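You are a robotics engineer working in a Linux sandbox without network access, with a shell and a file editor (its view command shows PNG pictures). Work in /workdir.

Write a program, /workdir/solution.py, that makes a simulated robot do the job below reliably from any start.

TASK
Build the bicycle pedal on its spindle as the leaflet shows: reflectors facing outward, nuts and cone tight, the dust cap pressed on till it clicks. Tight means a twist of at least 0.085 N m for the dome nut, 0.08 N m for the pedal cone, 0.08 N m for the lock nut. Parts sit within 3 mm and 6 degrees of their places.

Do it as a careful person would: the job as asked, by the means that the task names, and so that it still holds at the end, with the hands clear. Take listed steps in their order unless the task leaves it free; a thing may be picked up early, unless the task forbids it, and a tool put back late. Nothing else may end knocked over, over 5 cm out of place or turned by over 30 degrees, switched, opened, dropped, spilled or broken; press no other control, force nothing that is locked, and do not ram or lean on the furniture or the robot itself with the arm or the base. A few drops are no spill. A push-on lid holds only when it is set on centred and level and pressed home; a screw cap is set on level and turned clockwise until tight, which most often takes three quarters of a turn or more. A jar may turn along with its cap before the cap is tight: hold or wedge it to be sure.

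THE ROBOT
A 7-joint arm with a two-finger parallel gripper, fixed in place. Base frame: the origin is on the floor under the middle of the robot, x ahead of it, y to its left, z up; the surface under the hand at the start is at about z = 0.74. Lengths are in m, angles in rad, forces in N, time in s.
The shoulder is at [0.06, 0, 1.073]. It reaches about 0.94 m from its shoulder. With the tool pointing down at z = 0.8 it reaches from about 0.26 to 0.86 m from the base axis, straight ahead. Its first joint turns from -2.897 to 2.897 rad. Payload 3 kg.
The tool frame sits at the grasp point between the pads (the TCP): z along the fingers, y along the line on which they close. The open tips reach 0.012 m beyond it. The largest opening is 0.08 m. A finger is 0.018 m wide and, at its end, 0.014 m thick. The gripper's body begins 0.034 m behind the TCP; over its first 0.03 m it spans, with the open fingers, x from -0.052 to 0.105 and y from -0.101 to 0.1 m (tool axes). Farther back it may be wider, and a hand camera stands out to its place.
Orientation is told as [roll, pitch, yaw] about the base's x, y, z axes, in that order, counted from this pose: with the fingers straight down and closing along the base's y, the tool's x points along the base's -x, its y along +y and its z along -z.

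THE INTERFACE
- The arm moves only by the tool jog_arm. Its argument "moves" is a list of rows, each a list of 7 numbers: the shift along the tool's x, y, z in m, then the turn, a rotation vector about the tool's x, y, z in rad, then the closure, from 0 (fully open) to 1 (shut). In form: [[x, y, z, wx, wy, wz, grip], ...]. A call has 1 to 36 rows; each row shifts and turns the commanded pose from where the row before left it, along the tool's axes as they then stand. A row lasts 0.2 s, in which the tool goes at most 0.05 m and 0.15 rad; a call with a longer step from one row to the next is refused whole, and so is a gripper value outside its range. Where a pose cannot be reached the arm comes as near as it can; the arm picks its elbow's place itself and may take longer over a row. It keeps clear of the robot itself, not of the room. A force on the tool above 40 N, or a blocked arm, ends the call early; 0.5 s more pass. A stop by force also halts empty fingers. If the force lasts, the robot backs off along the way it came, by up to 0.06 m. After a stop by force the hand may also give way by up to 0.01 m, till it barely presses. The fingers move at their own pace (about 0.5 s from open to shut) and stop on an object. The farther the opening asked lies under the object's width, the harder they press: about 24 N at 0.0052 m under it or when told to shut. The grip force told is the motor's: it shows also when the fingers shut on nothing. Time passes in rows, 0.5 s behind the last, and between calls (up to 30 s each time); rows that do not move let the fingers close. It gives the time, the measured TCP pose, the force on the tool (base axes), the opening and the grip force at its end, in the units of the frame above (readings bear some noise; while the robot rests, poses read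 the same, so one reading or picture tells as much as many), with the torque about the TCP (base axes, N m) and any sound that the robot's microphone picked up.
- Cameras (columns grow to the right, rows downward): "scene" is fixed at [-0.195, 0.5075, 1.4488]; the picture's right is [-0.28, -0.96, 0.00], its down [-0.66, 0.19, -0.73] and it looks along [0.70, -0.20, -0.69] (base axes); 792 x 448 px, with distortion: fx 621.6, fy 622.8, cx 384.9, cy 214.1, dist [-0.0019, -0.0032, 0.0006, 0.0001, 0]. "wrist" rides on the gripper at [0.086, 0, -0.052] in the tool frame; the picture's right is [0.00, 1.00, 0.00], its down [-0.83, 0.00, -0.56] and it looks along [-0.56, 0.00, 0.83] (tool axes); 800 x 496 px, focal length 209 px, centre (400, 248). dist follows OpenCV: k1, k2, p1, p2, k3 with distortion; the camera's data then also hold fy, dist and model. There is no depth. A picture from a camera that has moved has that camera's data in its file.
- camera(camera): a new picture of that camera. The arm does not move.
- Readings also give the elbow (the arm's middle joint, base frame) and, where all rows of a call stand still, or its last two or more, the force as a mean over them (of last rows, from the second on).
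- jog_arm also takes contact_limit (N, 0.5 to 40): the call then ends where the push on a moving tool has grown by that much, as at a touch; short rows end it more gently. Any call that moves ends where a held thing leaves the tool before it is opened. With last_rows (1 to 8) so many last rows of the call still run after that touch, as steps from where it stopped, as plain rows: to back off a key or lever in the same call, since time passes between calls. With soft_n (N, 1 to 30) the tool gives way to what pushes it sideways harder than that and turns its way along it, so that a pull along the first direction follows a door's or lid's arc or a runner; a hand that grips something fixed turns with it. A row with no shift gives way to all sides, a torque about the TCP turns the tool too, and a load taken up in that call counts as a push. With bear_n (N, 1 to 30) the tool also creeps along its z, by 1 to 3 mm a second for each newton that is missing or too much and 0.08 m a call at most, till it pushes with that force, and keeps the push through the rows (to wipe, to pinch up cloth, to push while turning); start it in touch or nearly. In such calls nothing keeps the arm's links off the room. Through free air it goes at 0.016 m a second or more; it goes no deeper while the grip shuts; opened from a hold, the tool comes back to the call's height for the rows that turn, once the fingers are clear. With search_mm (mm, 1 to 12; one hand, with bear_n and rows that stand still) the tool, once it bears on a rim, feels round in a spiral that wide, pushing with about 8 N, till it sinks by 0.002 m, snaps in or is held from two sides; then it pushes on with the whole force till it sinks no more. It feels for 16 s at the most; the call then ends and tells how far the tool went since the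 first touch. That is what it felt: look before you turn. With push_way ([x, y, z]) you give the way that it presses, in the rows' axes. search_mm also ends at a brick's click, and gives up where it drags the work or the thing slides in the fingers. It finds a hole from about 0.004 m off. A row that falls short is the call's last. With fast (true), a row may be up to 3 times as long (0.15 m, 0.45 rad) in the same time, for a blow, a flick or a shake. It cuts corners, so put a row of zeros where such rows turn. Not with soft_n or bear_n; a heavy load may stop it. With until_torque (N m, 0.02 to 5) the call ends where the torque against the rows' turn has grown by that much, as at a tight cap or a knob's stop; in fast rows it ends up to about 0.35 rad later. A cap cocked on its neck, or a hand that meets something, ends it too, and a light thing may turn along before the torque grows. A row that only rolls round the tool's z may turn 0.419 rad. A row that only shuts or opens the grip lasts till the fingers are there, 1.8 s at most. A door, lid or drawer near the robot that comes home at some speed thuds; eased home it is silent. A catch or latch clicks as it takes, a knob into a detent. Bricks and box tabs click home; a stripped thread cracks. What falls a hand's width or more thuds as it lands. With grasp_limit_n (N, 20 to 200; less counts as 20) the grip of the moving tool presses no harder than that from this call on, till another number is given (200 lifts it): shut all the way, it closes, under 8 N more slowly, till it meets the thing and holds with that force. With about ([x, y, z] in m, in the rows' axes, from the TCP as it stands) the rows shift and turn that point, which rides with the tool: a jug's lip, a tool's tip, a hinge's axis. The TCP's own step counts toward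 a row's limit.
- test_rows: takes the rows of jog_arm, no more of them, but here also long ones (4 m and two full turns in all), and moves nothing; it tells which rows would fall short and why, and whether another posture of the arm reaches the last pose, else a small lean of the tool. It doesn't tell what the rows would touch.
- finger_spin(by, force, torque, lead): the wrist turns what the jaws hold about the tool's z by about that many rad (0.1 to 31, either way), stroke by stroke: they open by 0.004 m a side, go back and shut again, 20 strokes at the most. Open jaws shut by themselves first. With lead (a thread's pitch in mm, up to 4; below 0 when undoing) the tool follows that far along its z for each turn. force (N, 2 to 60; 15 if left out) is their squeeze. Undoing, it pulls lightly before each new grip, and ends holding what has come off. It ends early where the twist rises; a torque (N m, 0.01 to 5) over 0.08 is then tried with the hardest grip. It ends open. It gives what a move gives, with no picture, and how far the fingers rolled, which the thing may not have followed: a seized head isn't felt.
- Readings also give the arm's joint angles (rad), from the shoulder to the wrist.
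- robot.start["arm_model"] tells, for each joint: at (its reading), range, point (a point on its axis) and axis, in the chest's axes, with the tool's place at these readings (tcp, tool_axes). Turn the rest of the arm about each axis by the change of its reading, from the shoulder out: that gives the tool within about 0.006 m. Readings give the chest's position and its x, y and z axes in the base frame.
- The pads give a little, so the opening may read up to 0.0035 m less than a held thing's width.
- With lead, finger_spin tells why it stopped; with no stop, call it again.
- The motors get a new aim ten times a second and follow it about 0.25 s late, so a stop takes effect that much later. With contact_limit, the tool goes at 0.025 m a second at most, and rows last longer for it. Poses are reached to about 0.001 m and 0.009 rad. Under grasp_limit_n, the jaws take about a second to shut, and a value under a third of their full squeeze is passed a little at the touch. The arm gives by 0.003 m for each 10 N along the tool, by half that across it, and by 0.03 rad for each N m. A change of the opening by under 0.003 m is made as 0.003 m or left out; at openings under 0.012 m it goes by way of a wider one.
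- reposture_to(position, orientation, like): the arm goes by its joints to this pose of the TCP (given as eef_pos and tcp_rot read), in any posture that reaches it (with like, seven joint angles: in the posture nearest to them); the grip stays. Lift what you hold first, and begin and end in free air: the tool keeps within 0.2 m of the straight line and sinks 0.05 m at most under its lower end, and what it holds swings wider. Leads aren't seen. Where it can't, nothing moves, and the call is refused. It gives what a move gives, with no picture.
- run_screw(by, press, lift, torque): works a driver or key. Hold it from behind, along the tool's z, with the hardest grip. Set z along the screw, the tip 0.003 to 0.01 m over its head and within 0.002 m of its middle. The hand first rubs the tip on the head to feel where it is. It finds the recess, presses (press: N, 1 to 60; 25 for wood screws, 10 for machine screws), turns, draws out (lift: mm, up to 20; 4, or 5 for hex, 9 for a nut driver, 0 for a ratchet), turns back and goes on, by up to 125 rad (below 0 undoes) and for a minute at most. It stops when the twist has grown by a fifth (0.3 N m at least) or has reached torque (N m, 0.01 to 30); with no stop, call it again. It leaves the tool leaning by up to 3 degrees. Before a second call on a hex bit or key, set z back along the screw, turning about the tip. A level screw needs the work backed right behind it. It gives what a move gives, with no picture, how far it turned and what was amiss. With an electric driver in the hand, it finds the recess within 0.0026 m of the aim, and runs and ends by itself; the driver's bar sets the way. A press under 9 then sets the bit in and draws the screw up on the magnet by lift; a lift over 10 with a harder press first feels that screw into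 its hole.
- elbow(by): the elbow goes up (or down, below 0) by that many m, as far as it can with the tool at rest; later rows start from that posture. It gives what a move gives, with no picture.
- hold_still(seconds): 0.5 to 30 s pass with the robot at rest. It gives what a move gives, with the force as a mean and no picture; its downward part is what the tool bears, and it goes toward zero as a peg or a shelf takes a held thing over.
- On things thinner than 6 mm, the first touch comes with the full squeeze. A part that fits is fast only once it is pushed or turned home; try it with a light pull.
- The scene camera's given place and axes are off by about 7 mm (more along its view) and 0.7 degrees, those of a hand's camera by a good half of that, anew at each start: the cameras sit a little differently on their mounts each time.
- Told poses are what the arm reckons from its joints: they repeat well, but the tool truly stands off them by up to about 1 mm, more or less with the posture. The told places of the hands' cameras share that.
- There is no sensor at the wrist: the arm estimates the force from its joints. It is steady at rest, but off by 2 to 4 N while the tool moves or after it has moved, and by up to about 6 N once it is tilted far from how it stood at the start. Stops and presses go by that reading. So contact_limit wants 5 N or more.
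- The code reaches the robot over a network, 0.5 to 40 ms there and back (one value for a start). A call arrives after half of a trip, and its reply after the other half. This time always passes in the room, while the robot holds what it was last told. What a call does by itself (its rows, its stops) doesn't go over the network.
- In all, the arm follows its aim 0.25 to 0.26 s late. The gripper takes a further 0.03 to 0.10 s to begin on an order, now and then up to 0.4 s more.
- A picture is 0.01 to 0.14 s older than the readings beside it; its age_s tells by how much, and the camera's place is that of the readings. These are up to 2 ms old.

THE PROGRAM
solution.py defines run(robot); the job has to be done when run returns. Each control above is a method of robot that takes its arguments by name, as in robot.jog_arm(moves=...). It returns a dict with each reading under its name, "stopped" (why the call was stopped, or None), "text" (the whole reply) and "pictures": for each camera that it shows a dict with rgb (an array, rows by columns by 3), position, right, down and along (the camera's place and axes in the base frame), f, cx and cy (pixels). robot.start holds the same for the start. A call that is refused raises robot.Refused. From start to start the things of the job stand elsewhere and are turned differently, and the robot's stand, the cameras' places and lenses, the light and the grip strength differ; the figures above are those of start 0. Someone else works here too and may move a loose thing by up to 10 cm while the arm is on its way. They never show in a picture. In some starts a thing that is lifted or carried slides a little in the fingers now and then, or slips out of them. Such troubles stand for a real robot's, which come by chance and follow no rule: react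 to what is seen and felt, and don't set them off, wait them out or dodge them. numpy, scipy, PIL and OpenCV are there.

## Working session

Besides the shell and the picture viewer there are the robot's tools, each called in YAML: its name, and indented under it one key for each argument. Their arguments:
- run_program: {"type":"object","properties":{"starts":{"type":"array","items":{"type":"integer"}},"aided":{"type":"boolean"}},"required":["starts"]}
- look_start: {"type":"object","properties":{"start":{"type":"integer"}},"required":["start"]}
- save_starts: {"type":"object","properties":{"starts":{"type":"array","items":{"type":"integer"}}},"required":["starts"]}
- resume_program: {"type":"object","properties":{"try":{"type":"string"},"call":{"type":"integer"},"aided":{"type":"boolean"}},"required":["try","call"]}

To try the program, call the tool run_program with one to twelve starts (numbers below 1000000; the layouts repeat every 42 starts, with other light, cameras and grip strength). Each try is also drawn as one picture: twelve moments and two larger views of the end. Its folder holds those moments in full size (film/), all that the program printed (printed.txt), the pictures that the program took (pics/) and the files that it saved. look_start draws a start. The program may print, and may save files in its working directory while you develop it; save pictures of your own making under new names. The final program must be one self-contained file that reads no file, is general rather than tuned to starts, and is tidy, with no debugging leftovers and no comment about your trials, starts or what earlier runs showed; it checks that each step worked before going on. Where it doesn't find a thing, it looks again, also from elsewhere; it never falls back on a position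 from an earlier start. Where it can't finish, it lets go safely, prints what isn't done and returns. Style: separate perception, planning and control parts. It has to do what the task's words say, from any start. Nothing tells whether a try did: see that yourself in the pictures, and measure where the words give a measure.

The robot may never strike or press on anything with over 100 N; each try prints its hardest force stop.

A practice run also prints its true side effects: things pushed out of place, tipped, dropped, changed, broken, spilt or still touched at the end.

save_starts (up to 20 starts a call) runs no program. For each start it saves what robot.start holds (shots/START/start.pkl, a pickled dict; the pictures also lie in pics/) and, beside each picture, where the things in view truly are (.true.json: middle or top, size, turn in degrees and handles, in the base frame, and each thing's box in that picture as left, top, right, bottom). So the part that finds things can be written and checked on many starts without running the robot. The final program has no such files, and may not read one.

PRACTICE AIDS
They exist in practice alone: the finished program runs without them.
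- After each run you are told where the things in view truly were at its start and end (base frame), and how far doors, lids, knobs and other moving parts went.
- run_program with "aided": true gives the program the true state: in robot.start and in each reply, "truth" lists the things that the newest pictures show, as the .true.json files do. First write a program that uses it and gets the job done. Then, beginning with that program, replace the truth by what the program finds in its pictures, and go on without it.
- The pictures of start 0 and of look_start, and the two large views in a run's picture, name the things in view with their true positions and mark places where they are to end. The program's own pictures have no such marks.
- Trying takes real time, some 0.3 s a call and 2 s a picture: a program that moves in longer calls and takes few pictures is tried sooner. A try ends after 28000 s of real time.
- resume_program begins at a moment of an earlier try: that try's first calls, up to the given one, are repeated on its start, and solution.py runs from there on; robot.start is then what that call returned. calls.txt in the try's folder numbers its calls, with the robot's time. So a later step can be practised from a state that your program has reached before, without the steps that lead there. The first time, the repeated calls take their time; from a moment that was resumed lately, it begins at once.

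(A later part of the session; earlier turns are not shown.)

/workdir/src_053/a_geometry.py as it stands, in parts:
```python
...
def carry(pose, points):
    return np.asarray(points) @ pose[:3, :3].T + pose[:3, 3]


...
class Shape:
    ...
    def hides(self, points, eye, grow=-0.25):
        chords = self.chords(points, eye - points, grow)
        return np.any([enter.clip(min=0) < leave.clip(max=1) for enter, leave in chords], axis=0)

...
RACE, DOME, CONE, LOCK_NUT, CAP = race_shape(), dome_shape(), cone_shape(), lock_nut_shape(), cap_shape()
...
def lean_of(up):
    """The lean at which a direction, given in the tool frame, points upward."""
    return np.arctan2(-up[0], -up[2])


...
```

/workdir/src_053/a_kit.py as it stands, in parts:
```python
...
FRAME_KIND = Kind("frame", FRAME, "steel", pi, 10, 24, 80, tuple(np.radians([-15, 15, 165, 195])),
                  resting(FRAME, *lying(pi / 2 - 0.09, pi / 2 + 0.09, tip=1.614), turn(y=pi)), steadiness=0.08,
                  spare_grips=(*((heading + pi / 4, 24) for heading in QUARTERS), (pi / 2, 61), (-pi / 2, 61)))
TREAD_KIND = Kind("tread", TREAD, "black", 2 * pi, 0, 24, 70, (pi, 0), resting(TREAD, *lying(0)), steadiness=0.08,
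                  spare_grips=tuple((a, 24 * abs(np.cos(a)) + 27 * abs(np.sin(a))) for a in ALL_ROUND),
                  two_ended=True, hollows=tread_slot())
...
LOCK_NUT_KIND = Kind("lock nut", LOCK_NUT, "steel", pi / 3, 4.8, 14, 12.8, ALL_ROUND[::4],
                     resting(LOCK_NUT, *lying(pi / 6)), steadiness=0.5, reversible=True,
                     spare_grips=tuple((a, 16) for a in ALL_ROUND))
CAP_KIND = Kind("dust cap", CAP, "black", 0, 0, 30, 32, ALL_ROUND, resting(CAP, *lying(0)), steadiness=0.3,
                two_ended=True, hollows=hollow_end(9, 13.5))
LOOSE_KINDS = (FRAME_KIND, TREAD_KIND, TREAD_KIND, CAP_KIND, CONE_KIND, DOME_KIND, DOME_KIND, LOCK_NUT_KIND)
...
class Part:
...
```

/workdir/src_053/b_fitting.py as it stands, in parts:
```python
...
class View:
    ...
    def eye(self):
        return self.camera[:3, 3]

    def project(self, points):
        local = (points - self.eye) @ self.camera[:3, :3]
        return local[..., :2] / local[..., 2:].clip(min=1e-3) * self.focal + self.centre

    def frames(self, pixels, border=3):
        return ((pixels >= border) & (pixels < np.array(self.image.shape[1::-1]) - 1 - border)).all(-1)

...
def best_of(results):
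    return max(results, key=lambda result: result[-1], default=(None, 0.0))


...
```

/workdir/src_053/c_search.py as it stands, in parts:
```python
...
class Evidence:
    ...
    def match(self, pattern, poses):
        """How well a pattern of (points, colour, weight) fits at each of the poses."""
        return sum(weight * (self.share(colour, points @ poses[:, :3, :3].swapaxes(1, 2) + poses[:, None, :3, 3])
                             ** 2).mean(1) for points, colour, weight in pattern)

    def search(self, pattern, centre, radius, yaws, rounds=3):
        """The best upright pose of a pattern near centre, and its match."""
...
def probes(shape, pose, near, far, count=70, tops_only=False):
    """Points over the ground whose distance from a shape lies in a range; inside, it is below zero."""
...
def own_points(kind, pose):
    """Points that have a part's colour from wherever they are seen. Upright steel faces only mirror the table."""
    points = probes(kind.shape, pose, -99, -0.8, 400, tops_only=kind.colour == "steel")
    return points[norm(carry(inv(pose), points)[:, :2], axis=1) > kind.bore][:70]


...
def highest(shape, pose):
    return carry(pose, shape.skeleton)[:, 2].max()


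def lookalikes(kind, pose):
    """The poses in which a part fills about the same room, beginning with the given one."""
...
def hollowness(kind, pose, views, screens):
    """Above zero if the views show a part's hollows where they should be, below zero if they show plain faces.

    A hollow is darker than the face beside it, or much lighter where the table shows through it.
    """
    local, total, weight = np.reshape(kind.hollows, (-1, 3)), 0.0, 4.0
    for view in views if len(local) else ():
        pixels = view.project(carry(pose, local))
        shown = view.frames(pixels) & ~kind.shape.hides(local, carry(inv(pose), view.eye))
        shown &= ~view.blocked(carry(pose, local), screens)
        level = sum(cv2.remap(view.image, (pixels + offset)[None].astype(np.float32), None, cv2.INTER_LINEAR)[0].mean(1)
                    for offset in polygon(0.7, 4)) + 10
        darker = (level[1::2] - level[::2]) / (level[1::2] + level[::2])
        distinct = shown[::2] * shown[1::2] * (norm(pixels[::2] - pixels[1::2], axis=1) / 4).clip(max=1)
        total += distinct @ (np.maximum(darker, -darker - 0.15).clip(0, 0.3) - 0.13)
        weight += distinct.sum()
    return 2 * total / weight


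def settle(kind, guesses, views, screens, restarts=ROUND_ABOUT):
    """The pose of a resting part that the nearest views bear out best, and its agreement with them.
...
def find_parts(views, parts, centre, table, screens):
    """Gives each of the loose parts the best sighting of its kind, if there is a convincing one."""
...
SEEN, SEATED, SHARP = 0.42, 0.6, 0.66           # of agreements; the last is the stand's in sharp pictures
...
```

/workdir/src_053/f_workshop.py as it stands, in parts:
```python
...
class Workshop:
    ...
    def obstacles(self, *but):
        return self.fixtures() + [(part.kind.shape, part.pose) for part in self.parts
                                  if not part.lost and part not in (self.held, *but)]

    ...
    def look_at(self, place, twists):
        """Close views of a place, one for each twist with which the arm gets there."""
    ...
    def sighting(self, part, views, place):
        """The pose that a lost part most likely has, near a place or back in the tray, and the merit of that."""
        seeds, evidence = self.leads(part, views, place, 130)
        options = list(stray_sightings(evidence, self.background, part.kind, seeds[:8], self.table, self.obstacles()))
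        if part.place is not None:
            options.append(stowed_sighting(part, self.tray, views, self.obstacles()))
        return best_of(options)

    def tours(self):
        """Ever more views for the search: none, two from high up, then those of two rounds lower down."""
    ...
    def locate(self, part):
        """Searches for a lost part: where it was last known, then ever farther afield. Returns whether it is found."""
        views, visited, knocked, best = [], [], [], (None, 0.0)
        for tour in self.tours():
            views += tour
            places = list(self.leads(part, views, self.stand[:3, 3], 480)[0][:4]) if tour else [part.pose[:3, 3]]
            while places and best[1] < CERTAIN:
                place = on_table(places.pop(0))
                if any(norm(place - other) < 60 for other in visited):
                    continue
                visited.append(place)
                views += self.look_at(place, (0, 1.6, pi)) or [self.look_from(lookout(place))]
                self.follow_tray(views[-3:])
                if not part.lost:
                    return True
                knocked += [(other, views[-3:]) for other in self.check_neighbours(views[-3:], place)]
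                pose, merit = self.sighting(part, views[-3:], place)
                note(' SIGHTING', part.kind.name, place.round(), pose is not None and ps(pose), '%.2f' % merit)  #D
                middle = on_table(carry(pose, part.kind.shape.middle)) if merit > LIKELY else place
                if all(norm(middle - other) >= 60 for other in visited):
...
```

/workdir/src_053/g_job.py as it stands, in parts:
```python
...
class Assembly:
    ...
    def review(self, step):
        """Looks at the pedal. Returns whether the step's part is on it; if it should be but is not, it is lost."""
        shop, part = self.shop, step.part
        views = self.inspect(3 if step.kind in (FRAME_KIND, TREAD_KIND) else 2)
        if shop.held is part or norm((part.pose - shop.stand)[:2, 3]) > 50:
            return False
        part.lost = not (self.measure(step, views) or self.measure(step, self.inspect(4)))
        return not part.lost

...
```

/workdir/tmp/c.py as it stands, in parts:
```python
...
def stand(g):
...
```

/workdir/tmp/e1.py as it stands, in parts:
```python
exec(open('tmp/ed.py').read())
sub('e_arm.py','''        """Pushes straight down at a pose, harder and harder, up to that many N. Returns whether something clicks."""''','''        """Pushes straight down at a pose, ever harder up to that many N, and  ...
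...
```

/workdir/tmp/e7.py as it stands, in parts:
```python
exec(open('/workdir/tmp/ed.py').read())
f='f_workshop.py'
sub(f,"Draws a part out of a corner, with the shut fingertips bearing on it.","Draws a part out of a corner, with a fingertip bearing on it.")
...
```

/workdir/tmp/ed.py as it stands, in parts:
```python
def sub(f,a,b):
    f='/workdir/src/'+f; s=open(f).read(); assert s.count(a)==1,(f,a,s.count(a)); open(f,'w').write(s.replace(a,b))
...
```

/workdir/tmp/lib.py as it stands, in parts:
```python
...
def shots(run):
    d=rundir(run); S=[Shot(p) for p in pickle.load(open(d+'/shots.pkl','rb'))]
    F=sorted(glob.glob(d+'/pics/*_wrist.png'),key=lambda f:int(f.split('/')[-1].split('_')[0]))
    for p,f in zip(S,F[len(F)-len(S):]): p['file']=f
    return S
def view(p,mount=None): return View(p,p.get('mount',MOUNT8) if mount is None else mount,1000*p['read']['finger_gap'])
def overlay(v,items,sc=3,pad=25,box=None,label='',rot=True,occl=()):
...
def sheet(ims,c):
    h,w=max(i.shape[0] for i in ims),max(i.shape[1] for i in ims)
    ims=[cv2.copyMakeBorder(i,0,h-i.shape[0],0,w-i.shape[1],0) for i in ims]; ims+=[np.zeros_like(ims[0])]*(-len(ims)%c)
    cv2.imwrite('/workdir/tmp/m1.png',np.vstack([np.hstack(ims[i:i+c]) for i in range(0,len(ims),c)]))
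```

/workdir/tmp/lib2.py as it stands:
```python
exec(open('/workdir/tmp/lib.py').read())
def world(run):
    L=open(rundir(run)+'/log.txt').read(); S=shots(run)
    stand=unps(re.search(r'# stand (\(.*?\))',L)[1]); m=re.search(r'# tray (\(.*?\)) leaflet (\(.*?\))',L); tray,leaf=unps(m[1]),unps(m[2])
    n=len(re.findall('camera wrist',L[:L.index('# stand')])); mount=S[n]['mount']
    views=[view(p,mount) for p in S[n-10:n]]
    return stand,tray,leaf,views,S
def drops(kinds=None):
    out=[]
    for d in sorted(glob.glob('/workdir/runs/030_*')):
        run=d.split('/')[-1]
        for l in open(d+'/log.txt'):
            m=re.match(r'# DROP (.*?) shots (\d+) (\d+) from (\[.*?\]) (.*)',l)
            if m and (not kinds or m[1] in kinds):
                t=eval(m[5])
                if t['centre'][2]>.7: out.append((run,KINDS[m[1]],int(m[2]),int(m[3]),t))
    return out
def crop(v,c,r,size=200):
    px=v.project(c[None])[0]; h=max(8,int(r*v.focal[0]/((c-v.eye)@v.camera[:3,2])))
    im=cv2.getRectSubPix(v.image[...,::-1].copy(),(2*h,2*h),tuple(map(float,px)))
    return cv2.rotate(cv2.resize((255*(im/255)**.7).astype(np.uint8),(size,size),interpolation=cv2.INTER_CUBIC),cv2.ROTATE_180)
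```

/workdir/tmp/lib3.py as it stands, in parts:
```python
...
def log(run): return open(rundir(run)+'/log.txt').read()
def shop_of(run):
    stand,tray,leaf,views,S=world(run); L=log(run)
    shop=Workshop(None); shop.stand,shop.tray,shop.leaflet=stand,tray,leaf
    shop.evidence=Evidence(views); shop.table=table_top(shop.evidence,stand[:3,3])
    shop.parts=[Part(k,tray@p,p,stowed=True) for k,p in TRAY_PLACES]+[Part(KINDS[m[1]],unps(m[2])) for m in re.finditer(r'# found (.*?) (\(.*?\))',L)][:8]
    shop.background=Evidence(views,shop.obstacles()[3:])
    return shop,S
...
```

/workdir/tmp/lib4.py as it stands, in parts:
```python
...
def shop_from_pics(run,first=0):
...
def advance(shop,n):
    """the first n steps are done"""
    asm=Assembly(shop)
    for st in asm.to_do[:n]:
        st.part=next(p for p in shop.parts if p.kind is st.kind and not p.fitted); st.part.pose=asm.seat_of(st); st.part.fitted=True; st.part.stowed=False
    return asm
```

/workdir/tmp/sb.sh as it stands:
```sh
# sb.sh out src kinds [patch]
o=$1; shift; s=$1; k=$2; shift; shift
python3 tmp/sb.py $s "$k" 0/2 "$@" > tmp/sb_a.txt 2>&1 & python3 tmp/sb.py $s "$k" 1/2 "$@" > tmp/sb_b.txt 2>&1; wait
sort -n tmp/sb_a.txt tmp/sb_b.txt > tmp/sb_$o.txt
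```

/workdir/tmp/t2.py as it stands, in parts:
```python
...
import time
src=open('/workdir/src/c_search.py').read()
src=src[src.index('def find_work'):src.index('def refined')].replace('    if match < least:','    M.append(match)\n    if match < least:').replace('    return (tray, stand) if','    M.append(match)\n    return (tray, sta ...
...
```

```bash
cd /workdir; cat > tmp/pat1.py <<'E'
@lru_cache
def part_pattern(kind, rest):
    pose = kind.rests[rest]
    around = probes(kind.shape, pose, 2, 5, 4000)
    around = around[around[:, 2] < highest(kind.shape, pose)][:70]
    return [(own_points(kind, pose), kind.colour, 1.0), (around, kind.colour, -1.0)]
E
time sh tmp/sb.sh p0 src "end plate"; sh tmp/sb.sh p1 src "end plate" tmp/pat1.py; paste tmp/sb_p0.txt tmp/sb_p1.txt; cat > tmp/p3.py <<'E'
exec(open('/workdir/tmp/lib4.py').read())
for f in sys.argv[1:]: exec(open(f).read())
shop,V,P=shop_from_pics('053_start1084'); advance(shop,6)
part=shop.parts[4]; part.lost=True; part.stowed=False
views=[V(k) for k in (234,237,240)]
for dx in range(8):
    NOTES.clear(); pose,m=shop.sighting(part,views,np.array([436+dx*.4,415+dx*2.3,740])); print(pose is not None and ps(pose),'%.2f'%m)
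print('\n'.join(NOTES))
E
python3 tmp/p3.py & python3 tmp/p3.py tmp/pat1.py > tmp/o2.txt; wait; echo; cat tmp/o2.txt
```

```text
0 034/29 late  | F 0.15	0 034/29 late  | F 0.15
1 034/31 late  | F 0.31	1 034/31 late  | F 0.15
2 035/24 late  | F 0.12	2 035/24 late  | F 0.33
3 035/24 late  | F -0.25	3 035/24 late  | F 0.28
4 035/32 late  | F 0.86	4 035/32 late  | F 0.31
5 037/43 late z18 t22 T 1.22 e1.3 t22 | F 0.34	5 037/43 late z18 t22 T 1.39 e1.2 t22 | F 0.55
6 042/89 late z19 t26 T 1.35 e1.4 t27 | F 0.69	6 042/89 late z19 t26 T 1.60 e1.4 t27 | F -0.04
7 042/89 late z25 t90 T 0.25 e20.9 t65 | F 0.32	7 042/89 late z25 t90 MISSED | F -0.17
8 042/89 late  | F 1.02	8 042/89 late  | F 0.50
9 042/89 late  | F 0.00	9 042/89 late  | F 0.00
10 042/89 late z25 t90 T 0.50 e19.8 t37 | F 0.14	10 042/89 late z25 t90 MISSED | F 0.06
11 042/89 late  | F 0.00	11 042/89 late  | F 0.00
12 042/89 late  | F 0.00	12 042/89 late  | F 0.00
13 042/90 late z24 t0 MISSED | F 0.38	13 042/90 late z24 t0 T 1.09 e1.6 t2 | F 0.00
14 042/90 late z24 t0 T 0.71 e12.0 t57 | F 0.11	14 042/90 late z24 t0 T 1.07 e1.4 t2 | F 0.41
15 042/90 late  | F 0.00	15 042/90 late  | F 0.00
16 042/91 late  | F 0.23	16 042/91 late  | F 0.16
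17 048/1054 late  | F 0.44	17 048/1054 late  | F 0.44
18 050/1059 late  | F 0.00	18 050/1059 late  | F 0.00
19 050/1059 late  | F -0.16	19 050/1059 late  | F 0.00
20 050/1059 late  | F 0.00	20 050/1059 late  | F 0.00
21 051/1068 late z12 t1 T 1.35 e1.7 t1 | F -0.02	21 051/1068 late z12 t1 T 1.58 e1.6 t0 | F -0.10
(451.61 405.18 758.71 yaw -15.7 tilt 9.7 54.6) 0.67
(448.23 398.25 753.73 yaw -15.2 tilt -12.8 16.4) 1.33
(448.23 398.25 753.73 yaw -15.2 tilt -12.8 16.4) 1.32
(448.23 398.25 753.73 yaw -15.2 tilt -12.8 16.4) 1.32
(319.87 527.31 756.78 yaw 75.8 tilt -28.4 28.0) 0.86
(325.46 534.00 756.04 yaw 78.3 tilt -28.3 28.0) 0.99
(441.96 404.81 761.14 yaw -13.5 tilt 7.0 52.4) 0.97
(448.23 398.25 753.73 yaw -15.2 tilt -12.8 16.4) 1.32
  lead end plate 0 0 [444. 405. 742.] tilt 0 0.37 0.00 False
  lead end plate 0 0 [445. 423. 751.] tilt 0 0.33 0.24 False
  lead end plate 0 0 [351. 513. 771.] tilt 0 0.12 0.00 True
  lead end plate 0 0 [317. 524. 749.] tilt 0 0.11 0.00 True
  lead end plate 0 0.12 [448. 399. 756.] tilt 21 0.60 0.85 True
  lead end plate 0 0.12 [334. 519. 771.] tilt 44 0.41 0.00 True
  lead end plate 0 0.12 [324. 526. 760.] tilt 37 0.40 0.48 False
  lead end plate 0 0.12 [324. 544. 747.] tilt 49 0.30 0.00 False

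(448.23 398.25 753.73 yaw -15.2 tilt -12.8 16.4) 1.56
(448.23 398.25 753.73 yaw -15.2 tilt -12.8 16.4) 1.56
(448.23 398.25 753.73 yaw -15.2 tilt -12.8 16.4) 1.56
(448.23 398.25 753.73 yaw -15.2 tilt -12.8 16.4) 1.56
(448.23 398.25 753.73 yaw -15.2 tilt -12.8 16.4) 1.56
(448.23 398.25 753.73 yaw -15.2 tilt -12.8 16.4) 1.56
(448.23 398.25 753.73 yaw -15.2 tilt -12.8 16.4) 1.56
(448.23 398.25 753.73 yaw -15.2 tilt -12.8 16.4) 1.56
  lead end plate 0 0 [448. 399. 751.] tilt 0 0.61 0.36 True
  lead end plate 0 0 [351. 513. 771.] tilt 0 0.13 0.00 True
  lead end plate 0 0.12 [448. 399. 756.] tilt 21 0.83 0.85 True
  lead end plate 0 0.12 [329. 538. 751.] tilt 40 0.40 0.42 False
  lead end plate 0 0.12 [337. 521. 772.] tilt 57 0.29 0.00 False
  lead end plate 0 0.12 [315. 542. 739.] tilt 37 0.27 0.00 False
real	0m17.711s
user	0m33.711s
sys	0m0.459s
```

```bash
cd /workdir; (sh tmp/sb.sh all2 src all tmp/pat1.py; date) > tmp/o3.txt 2>&1; wc -l tmp/sb_all2.txt; cat tmp/o3.txt
```

```text
Still running in the background as job /tmp/bash_jobs.1000/d345b1cd5540 (pid 1476).
```

```bash
cd /workdir; wc -l tmp/sb_a.txt tmp/sb_b.txt tmp/sb_all1.txt
```

```text
  165 tmp/sb_a.txt
  174 tmp/sb_b.txt
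  408 tmp/sb_all1.txt
  747 total
```

```bash
cd /workdir; wc -l tmp/sb_a.txt tmp/sb_b.txt; cat tmp/o3.txt; cat > tmp/cmp.py <<'E'
import re,sys,collections
def load(f):
    out={}; cnt=collections.Counter()
    for l in open(f):
        m=re.match(r'(\d+) (\S+) (.{4}) (.*)\| F (\S+)',l)
        if not m: continue
        key=(m[2],m[3]); cnt[key]+=1
        t=re.search(r'z(-?\d+) t(\d+) (?:T (\S+) e(\S+) t(\d+)|MISSED)',m[4])
        out[key+(cnt[key],)]=dict(F=float(m[5]),has=bool(t),T=float(t[3]) if t and t[3] else -1,e=float(t[4]) if t and t[3] else 99,dt=abs(int(t[2])-int(t[5])) if t and t[3] else 99,l=l.strip())
    return out
A,B=load(sys.argv[1]),load(sys.argv[2]); K=[k for k in A if k in B]
good=lambda r:r['T']>max(.6,r['F']) and r['e']<5
for kind in sorted({k[1] for k in K}):
    ks=[k for k in K if k[1]==kind]; h=[k for k in ks if A[k]['has']]
    print(kind,len(ks),len(h),*['| good %d certain %d meanT %.2f F>.6:%d >.85:%d >1.1:%d'%(sum(good(X[k]) for k in h),sum(good(X[k]) and X[k]['T']>1.1 for k in h),sum(max(0,X[k]['T']) for k in h)/max(1,len(h)),*(sum(X[k]['F']>t for k in ks) for t in (.6,.85,1.1))) for X in (A,B)])
if len(sys.argv)>3:
  for k in K:
    if A[k]['has'] and good(A[k])!=good(B[k]): print(A[k]['l'],' ==> ',B[k]['l'].split(k[1])[1])
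E
python3 tmp/cmp.py tmp/sb_all1.txt tmp/sb_all2.txt 1
```

```text
  248 tmp/sb_a.txt
  273 tmp/sb_b.txt
  521 totalTraceback (most recent call last):
  File "/workdir/tmp/cmp.py", line 11, in <module>
    A,B=load(sys.argv[1]),load(sys.argv[2]); K=[k for k in A if k in B]
                          ~~~~^^^^^^^^^^^^^
  File "/workdir/tmp/cmp.py", line 4, in load
    for l in open(f):
             ~~~~^^^
FileNotFoundError: [Errno 2] No such file or directory: 'tmp/sb_all2.txt'
```

```bash
cd /workdir; python3 tmp/cmp.py tmp/sb_all1.txt tmp/sb_all2.txt 1; grep -c ERR tmp/sb_all2.txt
```

```text
 cap 40 24 | good 24 certain 23 meanT 1.24 F>.6:2 >.85:1 >1.1:1 | good 24 certain 23 meanT 1.32 F>.6:1 >.85:1 >1.1:1
 nut 67 53 | good 52 certain 52 meanT 1.59 F>.6:17 >.85:13 >1.1:4 | good 52 certain 52 meanT 1.62 F>.6:20 >.85:13 >1.1:6
cone 15 11 | good 11 certain 11 meanT 1.48 F>.6:6 >.85:1 >1.1:1 | good 11 certain 11 meanT 1.60 F>.6:6 >.85:1 >1.1:0
ctor 91 75 | good 74 certain 72 meanT 1.39 F>.6:23 >.85:3 >1.1:0 | good 75 certain 75 meanT 1.50 F>.6:28 >.85:2 >1.1:0
late 17 6 | good 2 certain 2 meanT 0.67 F>.6:3 >.85:2 >1.1:0 | good 4 certain 2 meanT 0.86 F>.6:0 >.85:0 >1.1:0
race 59 29 | good 29 certain 21 meanT 1.34 F>.6:10 >.85:4 >1.1:1 | good 28 certain 22 meanT 1.41 F>.6:10 >.85:5 >1.1:1
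rame 53 21 | good 19 certain 17 meanT 1.13 F>.6:20 >.85:5 >1.1:1 | good 19 certain 16 meanT 1.13 F>.6:25 >.85:5 >1.1:1
read 66 48 | good 46 certain 44 meanT 1.28 F>.6:38 >.85:3 >1.1:1 | good 48 certain 46 meanT 1.38 F>.6:36 >.85:6 >1.1:1
287 042/100 ctor z16 t115 T 0.96 e7.2 t65 | F 0.55  ==>   z16 t115 T 1.45 e0.6 t64 | F 0.52
298 042/84 read z34 t0 T 0.86 e6.6 t0 | F 0.55  ==>   z34 t0 T 0.86 e3.4 t180 | F 0.69
334 042/90 late z24 t0 MISSED | F 0.38  ==>   z24 t0 T 1.09 e1.6 t2 | F 0.00
335 042/90 late z24 t0 T 0.71 e12.0 t57 | F 0.11  ==>   z24 t0 T 1.07 e1.4 t2 | F 0.41
386 044/1035 read z34 t0 T 0.74 e5.7 t13 | F 0.76  ==>   z34 t0 T 1.14 e0.1 t0 | F 0.73
403 045/8 race z8 t50 T 1.07 e1.4 t49 | F 0.00  ==>   z8 t50 T 0.95 e5.3 t83 | F 0.00
0
```

```bash
cd /workdir; cat > tmp/e2.py <<'E'
exec(open('tmp/ed.py').read())
sub('c_search.py','''    pose = kind.rests[rest]
    return [(own_points(kind, pose), kind.colour, 1.0), (probes(kind.shape, pose, 2, 5), kind.colour, -1.0)]
''','''    pose = kind.rests[rest]
    around = probes(kind.shape, pose, 2, 5, 4000)
    beside = around[around[:, 2] < highest(kind.shape, pose)][:70]      # a point over the part would hide it
    return [(own_points(kind, pose), kind.colour, 1.0), (beside, kind.colour, -1.0)]
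''')
E
python3 tmp/e2.py
sed -i 's/# a point over the part would hide it/# points over it would show its colour/' src/c_search.py
cat > tmp/sv2.py <<'E'
exec(open('/workdir/tmp/lib3.py').read()); cv2.setNumThreads(1)
a=int(sys.argv[1]); seen=set(); R=[]
for d in sorted(glob.glob('/workdir/runs/0[345]*_start*/shots.pkl'),reverse=True):
    run=d.split('/')[-2]; lay=int(run.split('start')[1])%42
    if lay in seen or '# found' not in log(run) or run[:3] in('038','039','040','041','044','045','049','052'): continue
    seen.add(lay); R.append(run)
for run in R[a::2]:
    shop,S=shop_of(run); old=shop.parts[5:]; views=shop.evidence.views
    clar=min(1,float(re.search(r'cal (\d\.\d+)',log(run))[1])/SHARP)
    for v in views: v.clarity=clar
    shop.parts=shop.parts[:5]+[Part(k,shop.stand,lost=True) for k in LOOSE_KINDS]; NOTES.clear()
    _ss=standing_sightings; ALL=[]
    def standing_sightings(ev,kind,*x):
        for p,m in _ss(ev,kind,*x): ALL.append((kind,p,m)); yield p,m
    for _ in range(2): find_parts(views,shop.parts,shop.stand[:3,3],shop.table,shop.obstacles())
    standing_sightings=_ss
    err=[min([norm((p.pose-o.pose)[:3,3]) for o in old if o.kind is p.kind],default=99) if not p.lost else 999 for p in shop.parts[5:]]
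    M=[(float(n.split()[-1]),n.split()[1]) for n in NOTES if n.startswith('found')]
    F=[(round(m,2),k.name) for k,p,m in ALL if min(norm((p-o.pose)[:2,3]) for o in old)>20]
    print(run,len(old),'err %.1f'%max(err),'min',min(M),'false',max(F,default=0),flush=True)
E
(python3 tmp/sv2.py 0 > tmp/o1.txt 2>&1 & python3 tmp/sv2.py 1 > tmp/o2.txt 2>&1; wait); cat tmp/o1.txt tmp/o2.txt | sed 's/np.float64//; s/_start/ /'
```

```text
051 1079 7 err 233.1 min (1.2, 'tread') false ((1.2), 'tread')
051 1077 8 err 0.0 min (1.25, 'dust') false ((0.75), 'lock nut')
051 1075 8 err 0.1 min (1.13, 'tread') false ((0.59), 'lock nut')
051 1073 8 err 0.0 min (1.07, 'frame') false ((0.64), 'lock nut')
051 1071 8 err 0.0 min (1.0, 'lock') false ((0.83), 'lock nut')
051 1069 8 err 0.0 min (1.25, 'tread') false ((0.96), 'lock nut')
050 1067 8 err 0.0 min (1.25, 'tread') false ((0.74), 'lock nut')
050 1065 8 err 0.0 min (1.28, 'frame') false ((0.75), 'lock nut')
050 1063 8 err 4.1 min (1.24, 'frame') false ((0.62), 'lock nut')
050 1061 8 err 0.0 min (1.14, 'frame') false ((0.84), 'lock nut')
050 1059 8 err 0.0 min (1.33, 'frame') false ((0.78), 'lock nut')
050 1057 8 err 0.0 min (1.22, 'frame') false ((0.63), 'lock nut')
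048 1055 8 err 0.0 min (1.22, 'frame') false ((0.8), 'lock nut')
048 1053 8 err 0.0 min (1.28, 'frame') false ((0.88), 'lock nut')
048 1051 8 err 0.0 min (1.27, 'tread') false ((0.74), 'lock nut')
048 1049 8 err 0.0 min (1.19, 'frame') false ((0.82), 'lock nut')
048 1047 8 err 0.0 min (1.13, 'tread') false ((0.96), 'lock nut')
047 1040 8 err 0.0 min (1.08, 'dome') false ((0.77), 'lock nut')
037 72 8 err 0.2 min (1.14, 'dust') false ((0.88), 'lock nut')
036 79 8 err 0.0 min (1.05, 'frame') false ((0.81), 'lock nut')
036 76 8 err 0.0 min (1.34, 'frame') false ((0.75), 'lock nut')
051 1078 8 err 0.0 min (1.1, 'frame') false ((0.7), 'lock nut')
051 1076 8 err 0.0 min (1.07, 'frame') false ((0.82), 'lock nut')
051 1074 8 err 0.0 min (1.13, 'frame') false ((0.78), 'lock nut')
051 1072 8 err 0.0 min (1.24, 'dust') false ((1.0), 'lock nut')
051 1070 8 err 0.1 min (1.15, 'dust') false ((0.68), 'lock nut')
051 1068 8 err 0.0 min (1.25, 'frame') false ((0.67), 'lock nut')
050 1066 8 err 3.8 min (0.92, 'tread') false ((0.8), 'lock nut')
050 1064 7 err 999.0 min (1.27, 'tread') false ((0.81), 'lock nut')
050 1062 8 err 4.2 min (0.94, 'tread') false ((1.01), 'lock nut')
050 1060 8 err 0.2 min (1.22, 'frame') false ((0.77), 'lock nut')
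050 1058 8 err 0.0 min (1.12, 'frame') false ((0.69), 'lock nut')
048 1056 8 err 0.0 min (1.17, 'frame') false ((0.74), 'lock nut')
048 1054 8 err 0.0 min (1.05, 'frame') false ((0.78), 'lock nut')
048 1052 8 err 0.1 min (1.32, 'frame') false ((0.66), 'lock nut')
048 1050 8 err 0.0 min (1.11, 'frame') false ((0.76), 'lock nut')
048 1048 8 err 0.0 min (1.24, 'frame') false ((0.91), 'lock nut')
047 1044 8 err 0.0 min (1.33, 'frame') false ((0.9), 'lock nut')
037 75 8 err 0.0 min (0.97, 'frame') false ((0.79), 'lock nut')
036 80 8 err 0.0 min (1.36, 'frame') false ((0.66), 'lock nut')
036 77 8 err 0.1 min (1.19, 'frame') false ((0.72), 'lock nut')
034 31 8 err 2.3 min (1.26, 'tread') false ((1.03), 'lock nut')
```

```bash
cd /workdir; cat > tmp/sv3.py <<'E'
exec(open('/workdir/tmp/lib3.py').read()); cv2.setNumThreads(1)
new=part_pattern
@lru_cache
def oldp(kind, rest):
    pose = kind.rests[rest]
    return [(own_points(kind, pose), kind.colour, 1.0), (probes(kind.shape, pose, 2, 5), kind.colour, -1.0)]
ims=[]
for run in '051_start1071 051_start1069 048_start1047 051_start1072 050_start1062 034_start31 048_start1048 047_start1044'.split():
    shop,S=shop_of(run); old=shop.parts[5:]; views=shop.evidence.views
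    clar=min(1,float(re.search(r'cal (\d\.\d+)',log(run))[1])/SHARP)
    for v in views: v.clarity=clar
    L=[o for o in old if o.kind is LOCK_NUT_KIND][0]; out=[]
    for part_pattern in (oldp,new):
        shop.parts=shop.parts[:5]+[Part(LOCK_NUT_KIND,shop.stand,lost=True)]
        _ss=standing_sightings; ALL=[]
        def standing_sightings(ev,kind,*x):
            for p,m in _ss(ev,kind,*x): ALL.append((kind,p,m)); yield p,m
        find_parts(views,shop.parts,shop.stand[:3,3],shop.table,shop.obstacles()); standing_sightings=_ss
        T=max(m for k,p,m in ALL if norm((p-L.pose)[:2,3])<5); F=best_of([(p,m) for k,p,m in ALL if min(norm((p-o.pose)[:2,3]) for o in old)>20])
        out.append('T %.2f F %.2f'%(T,F[1]))
    print(run,out,'rel tray',(inv(shop.tray)@F[0])[:3,3].round(),'leaf',(inv(shop.leaflet)@F[0])[:3,3].round())
    v=min([v for v in views if v.frames(v.project(F[0][:3,3]),20)],key=lambda v:norm(v.eye-F[0][:3,3])); ims.append(crop(v,F[0][:3,3],40,200))
sheet(ims,8)
E
python3 tmp/sv3.py
```

```text
051_start1071 ['T 0.98 F 0.66', 'T 1.00 F 0.83'] rel tray [-166.    4.    0.] leaf [-134. -149.   -0.]
051_start1069 ['T 0.70 F 0.86', 'T 0.72 F 0.96'] rel tray [-155.  172.    0.] leaf [ -90. -129.   -0.]
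048_start1047 ['T 1.64 F 0.92', 'T 1.66 F 0.96'] rel tray [-288.  110.    0.] leaf [ -38. -104.   -0.]
051_start1072 ['T 1.57 F 0.99', 'T 1.62 F 1.00'] rel tray [-404. -236.    0.] leaf [-173. -402.   -0.]
050_start1062 ['T 1.72 F 0.97', 'T 1.77 F 1.01'] rel tray [-466.  -29.    0.] leaf [-313. -100.   -0.]
034_start31 ['T 1.68 F 0.93', 'T 1.72 F 1.03'] rel tray [-312.  179.    0.] leaf [-215.  -93.   -0.]
048_start1048 ['T 1.67 F 0.88', 'T 1.73 F 0.91'] rel tray [-440.   13.    0.] leaf [-107. -168.    0.]
047_start1044 ['T 1.63 F 0.98', 'T 1.66 F 0.90'] rel tray [-534.  180.    0.] leaf [-459. -347.    0.]
```

View /workdir/tmp/m1.png

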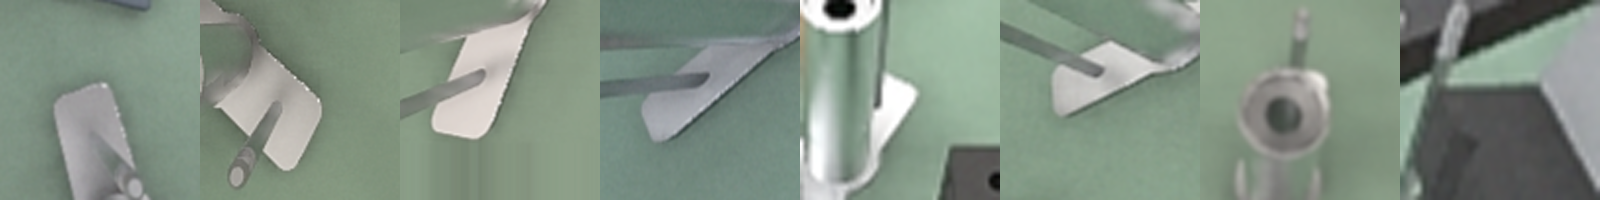

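```bash
cd /workdir; cat > tmp/e3.py <<'E'
exec(open('tmp/ed.py').read())
sub('f_workshop.py','''        views, visited, knocked, best = [], [], [], (None, 0.0)
        for tour in self.tours():
            views += tour
''','''        views, knocked, best = [], [], (None, 0.0)
        for index, tour in enumerate(self.tours()):
            views += tour
            visited, twists = [], np.array([0, 1.6, pi]) - 0.35 * index
''')
sub('f_workshop.py','self.look_at(place, (0, 1.6, pi))','self.look_at(place, twists)')
sub('g_job.py','(FRAME_KIND, TREAD_KIND) else 2','(FRAME_KIND, TREAD_KIND, CAP_KIND) else 2')
E
python3 tmp/e3.py
cat > tmp/p4.py <<'E'
exec(open('/workdir/tmp/lib4.py').read())
run=sys.argv[1]; a,b=map(int,sys.argv[2:4])
shop,V,P=shop_from_pics(run)
ims=[]
for k in P:
    if a<=k<=b:
        v=V(k); T=v.tool; print(k,T[:3,3].round(),'%.0f'%np.degrees(lean_of(T[2,:3])),end='; ')
        im=cv2.rotate(cv2.imread(P[k]['file']),cv2.ROTATE_180)[110:330,300:500]; im=(255*(im/255)**.7).astype(np.uint8); cv2.putText(im,str(k),(4,16),0,.6,(0,0,255),2); ims.append(im)
sheet(ims,9)
E
python3 tmp/p4.py 053_start1081 780 941
```

```text
782 [275. 575. 912.] -0; 784 [302. 575. 913.] 0; 790 [ 92. 672. 850.] -45; 797 [110. 671. 850.] 25; 803 [ 90. 671. 851.] -45; 805 [ 91. 671. 783.] -45; 811 [109. 671. 850.] 25; 814 [274. 575. 912.] -0; 816 [303. 575. 912.] 0; 822 [ 91. 672. 850.] -45; 829 [110. 670. 849.] 25; 835 [ 91. 672. 851.] -45; 837 [ 90. 671. 783.] -45; 840 [ 91. 672. 757.] -45; 848 [285. 586. 912.] -0; 850 [304. 568. 912.] 0; 853 [102. 664. 870.] -0; 856 [102. 665. 870.] -0; 860 [101. 665. 870.] 0; 866 [129. 620. 850.] -55; 868 [130. 620. 791.] -55; 871 [130. 620. 765.] -55; 885 [ 85. 670. 850.] -45; 891 [109. 669. 849.] 25; 897 [ 90. 671. 850.] -45; 899 [ 90. 671.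 783.] -45; 902 [ 91. 670. 757.] -45; 913 [102. 665. 850.] 0; 915 [103. 665. 798.] 0; 918 [103. 664. 772.] 0; 921 [289. 571. 931.] -0; 938 [285. 586. 912.] -0; 940 [303. 568. 912.] -0; 
```

View /workdir/tmp/m1.png

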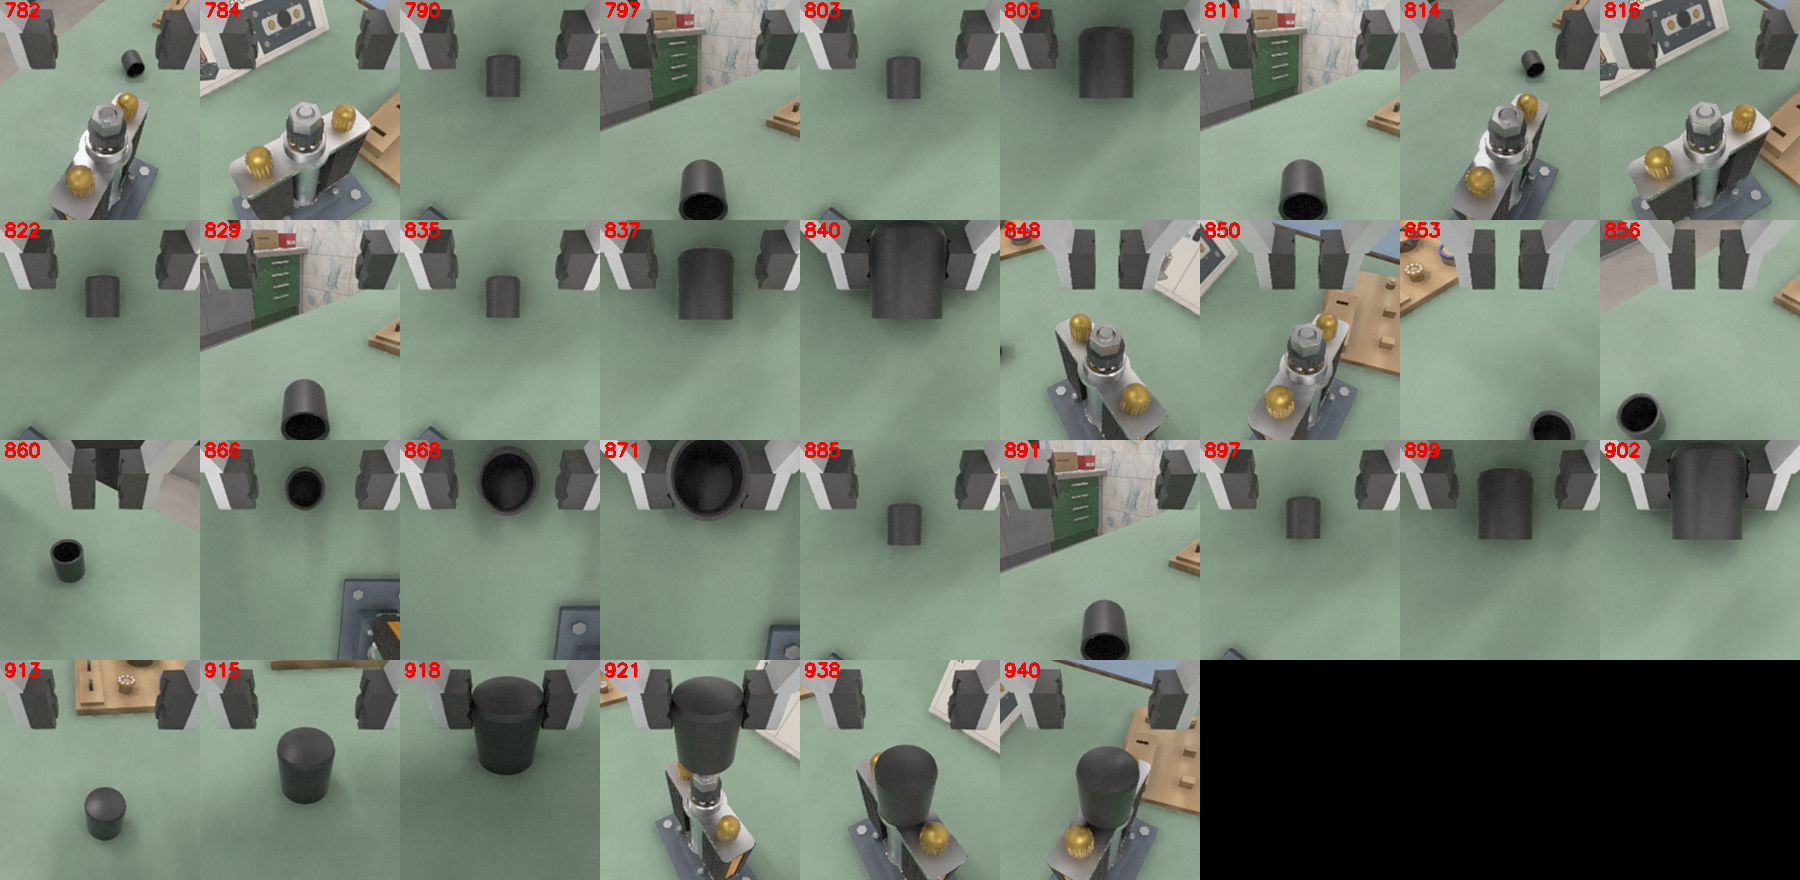

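```bash
cd /workdir; cat > tmp/p5.py <<'E'
exec(open('/workdir/tmp/lib4.py').read())
for f in sys.argv[1:]: exec(open(f).read())
shop,V,P=shop_from_pics('053_start1081'); advance(shop,12)
k=CAP_KIND; part=[p for p in shop.parts if p.kind is k][0]; part.lost=True
views=[V(c,44) for c in (790,797,803,805)]
pose,m=shop.sighting(part,views,np.array([91,671,740.])); print(ps(pose),pose[:3,2].round(2),m)
ims=[]
for ks in ((790,),(790,797),(790,797,803),(790,797,803,805),(797,),(805,),(835,837)):
    vs=[V(c,44) for c in ks]; out=[]
    for g in lookalikes(k,pose):
        p,s=settle(k,[g],vs,[]); out.append('s %.2f h %.2f moved %.1f'%(s,hollowness(k,p,vs,[]),norm((p-g)[:3,3])))
        if len(ks)==1: ims.append(overlay(vs[0],[(CAP,p)],5,15))
    print(ks,out,'->',settle(k,lookalikes(k,pose),vs,[])[0][:3,2].round(1))
sheet(ims,6)
E
python3 tmp/p5.py
```

```text
(84.81 671.83 754.90 yaw -3.3 tilt 57.2 -3.3) [ 1.   -0.06  0.  ] 1.43387525105963
(790,) ['s 0.67 h 0.00 moved 0.1', 's 0.75 h -0.16 moved 3.2'] -> [ 1.  -0.1  0. ]
(790, 797) ['s 0.70 h 0.00 moved 0.2', 's 0.66 h 0.08 moved 3.2'] -> [-1.   0.1 -0. ]
(790, 797, 803) ['s 0.68 h 0.00 moved 0.1', 's 0.68 h -0.00 moved 3.1'] -> [ 1.  -0.1  0. ]
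(790, 797, 803, 805) ['s 0.66 h 0.00 moved 0.0', 's 0.68 h -0.06 moved 3.1'] -> [ 1.  -0.1  0. ]
(797,) ['s 0.92 h 0.00 moved 2.5', 's 0.73 h 0.25 moved 4.6'] -> [-1.   0.1 -0.1]
(805,) ['s 0.66 h 0.00 moved 0.1', 's 0.72 h -0.17 moved 3.0'] -> [ 1.  -0.1  0. ]
(835, 837) ['s 0.62 h 0.00 moved 0.9', 's 0.69 h -0.18 moved 3.2'] -> [ 1.  -0.1  0. ]
```

View /workdir/tmp/m1.png

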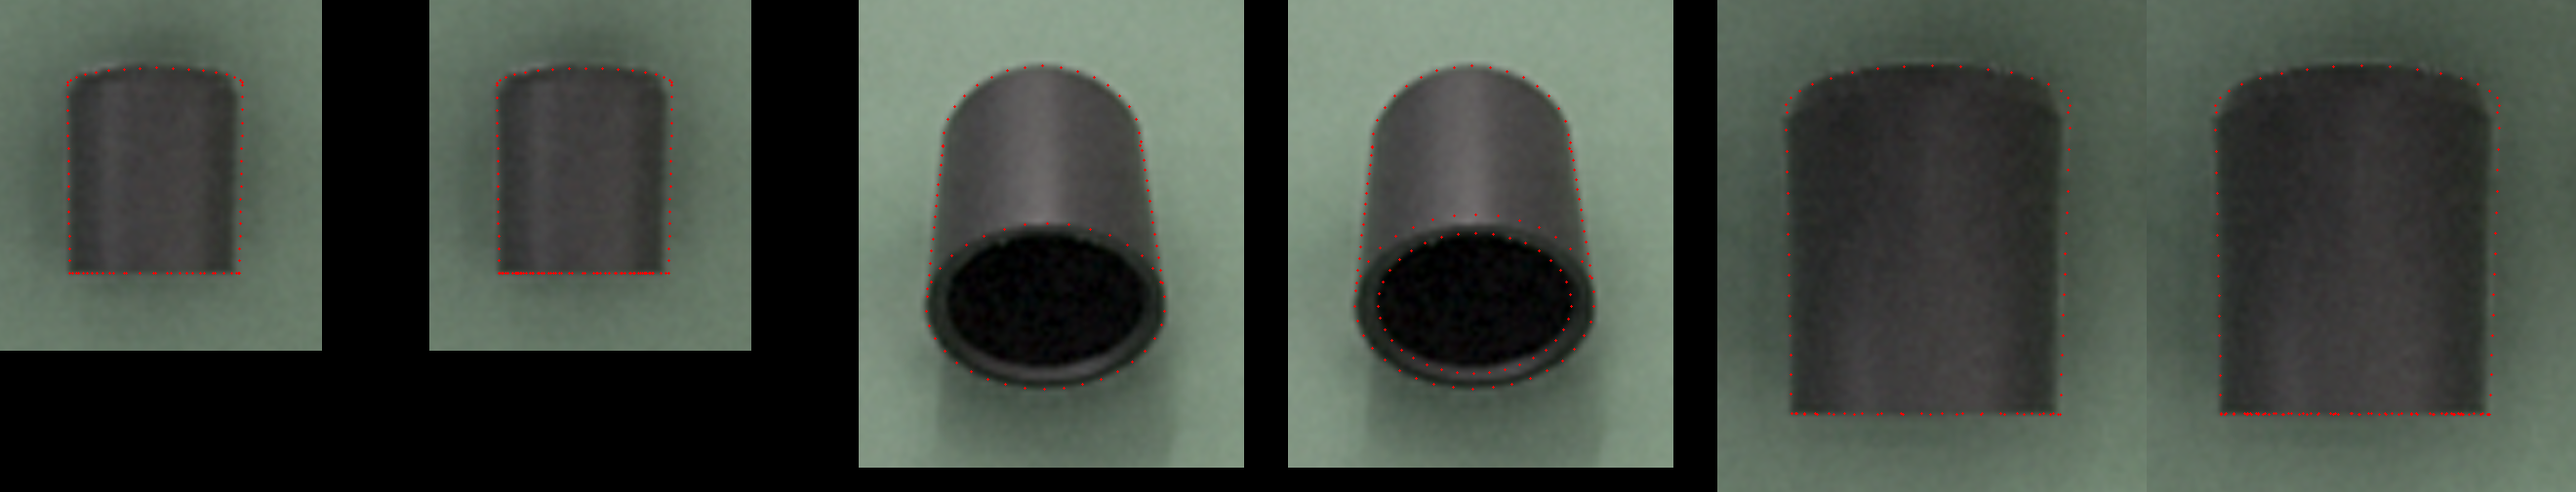

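```bash
cd /workdir; cat > tmp/e4.py <<'E'
exec(open('tmp/ed.py').read())
sub('c_search.py','''        pixels = view.project(carry(pose, local))
        shown = view.frames(pixels) & ~kind.shape.hides(local, carry(inv(pose), view.eye))
''','''        pixels, eye = view.project(carry(pose, local)), carry(inv(pose), view.eye)
        if kind is CAP_KIND and abs(eye[2]) < 0.15 * norm(eye):     # its mouth is seen edge-on
            continue
        shown = view.frames(pixels) & ~kind.shape.hides(local, eye)
''')
E
python3 tmp/e4.py; python3 tmp/p5.py; grep -n "thud\|Dropped" runs/053_start1086/calls.txt | head -3; python3 tmp/p4.py 053_start1086 440 690
```

```text
(116.19 670.03 754.90 yaw -3.2 tilt -57.2 3.2) [-1.    0.06 -0.  ] 1.4541218102099696
(790,) ['s 0.75 h 0.00 moved 0.1', 's 0.68 h 0.00 moved 3.0'] -> [-1.   0.1 -0. ]
(790, 797) ['s 0.66 h 0.25 moved 0.2', 's 0.70 h 0.00 moved 2.9'] -> [-1.   0.1 -0. ]
(790, 797, 803) ['s 0.68 h 0.25 moved 0.1', 's 0.68 h 0.00 moved 3.0'] -> [-1.   0.1 -0. ]
(790, 797, 803, 805) ['s 0.68 h 0.25 moved 0.0', 's 0.66 h 0.00 moved 3.1'] -> [-1.   0.1 -0. ]
(797,) ['s 0.73 h 0.25 moved 1.6', 's 0.92 h 0.00 moved 2.5'] -> [-1.   0.1 -0.1]
(805,) ['s 0.72 h 0.00 moved 0.1', 's 0.65 h 0.00 moved 3.2'] -> [-1.   0.1 -0. ]
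(835, 837) ['s 0.69 h 0.00 moved 0.7', 's 0.62 h 0.00 moved 3.1'] -> [-1.   0.1 -0. ]
446 [201. 401. 851.] 0; 448 [200. 402. 779.] 0; 451 [200. 402. 752.] 0; 455 [398. 459. 906.] 1; 462 [399. 457. 885.] 1; 469 [399. 458. 885.] -0; 476 [399. 457. 885.] -0; 480 [386. 450. 920.] 0; 482 [406. 470. 921.] 0; 494 [201. 399. 850.] 20; 500 [201. 400. 850.] 0; 502 [201. 400. 779.] 0; 505 [200. 400. 753.] 0; 516 [199. 400. 850.] 0; 518 [199. 400. 779.] 0; 521 [200. 400. 753.] 0; 524 [399. 458. 907.] 0; 574 [387. 451. 912.] 0; 576 [407. 470. 912.] 0; 580 [512. 288. 850.] -0; 582 [513. 289. 779.] -0; 585 [514. 288. 753.] -0; 588 [399. 458. 906.] 0; 639 [386. 465. 912.] 0; 641 [412. 465. 911.] -0; 643 [412. 465. 911.] -0; 645 [392. 471. 913.] 0; 648 [392. 445. 913.] 0; 657 [386. 450. 912.] 0; 659 [399. 472. 912.] -0; 661 [412. 451. 912.] 0; 670 [387. 450. 912.] 0; 672 [399. 472. 911.] 0; 674 [412. 451. 912.] 0; 678 [261. 540. 850.] 0; 680 [259. 540. 798.] 0; 683 [260. 541. 772.] 0; 689 [392. 471. 911.] -0; 
```

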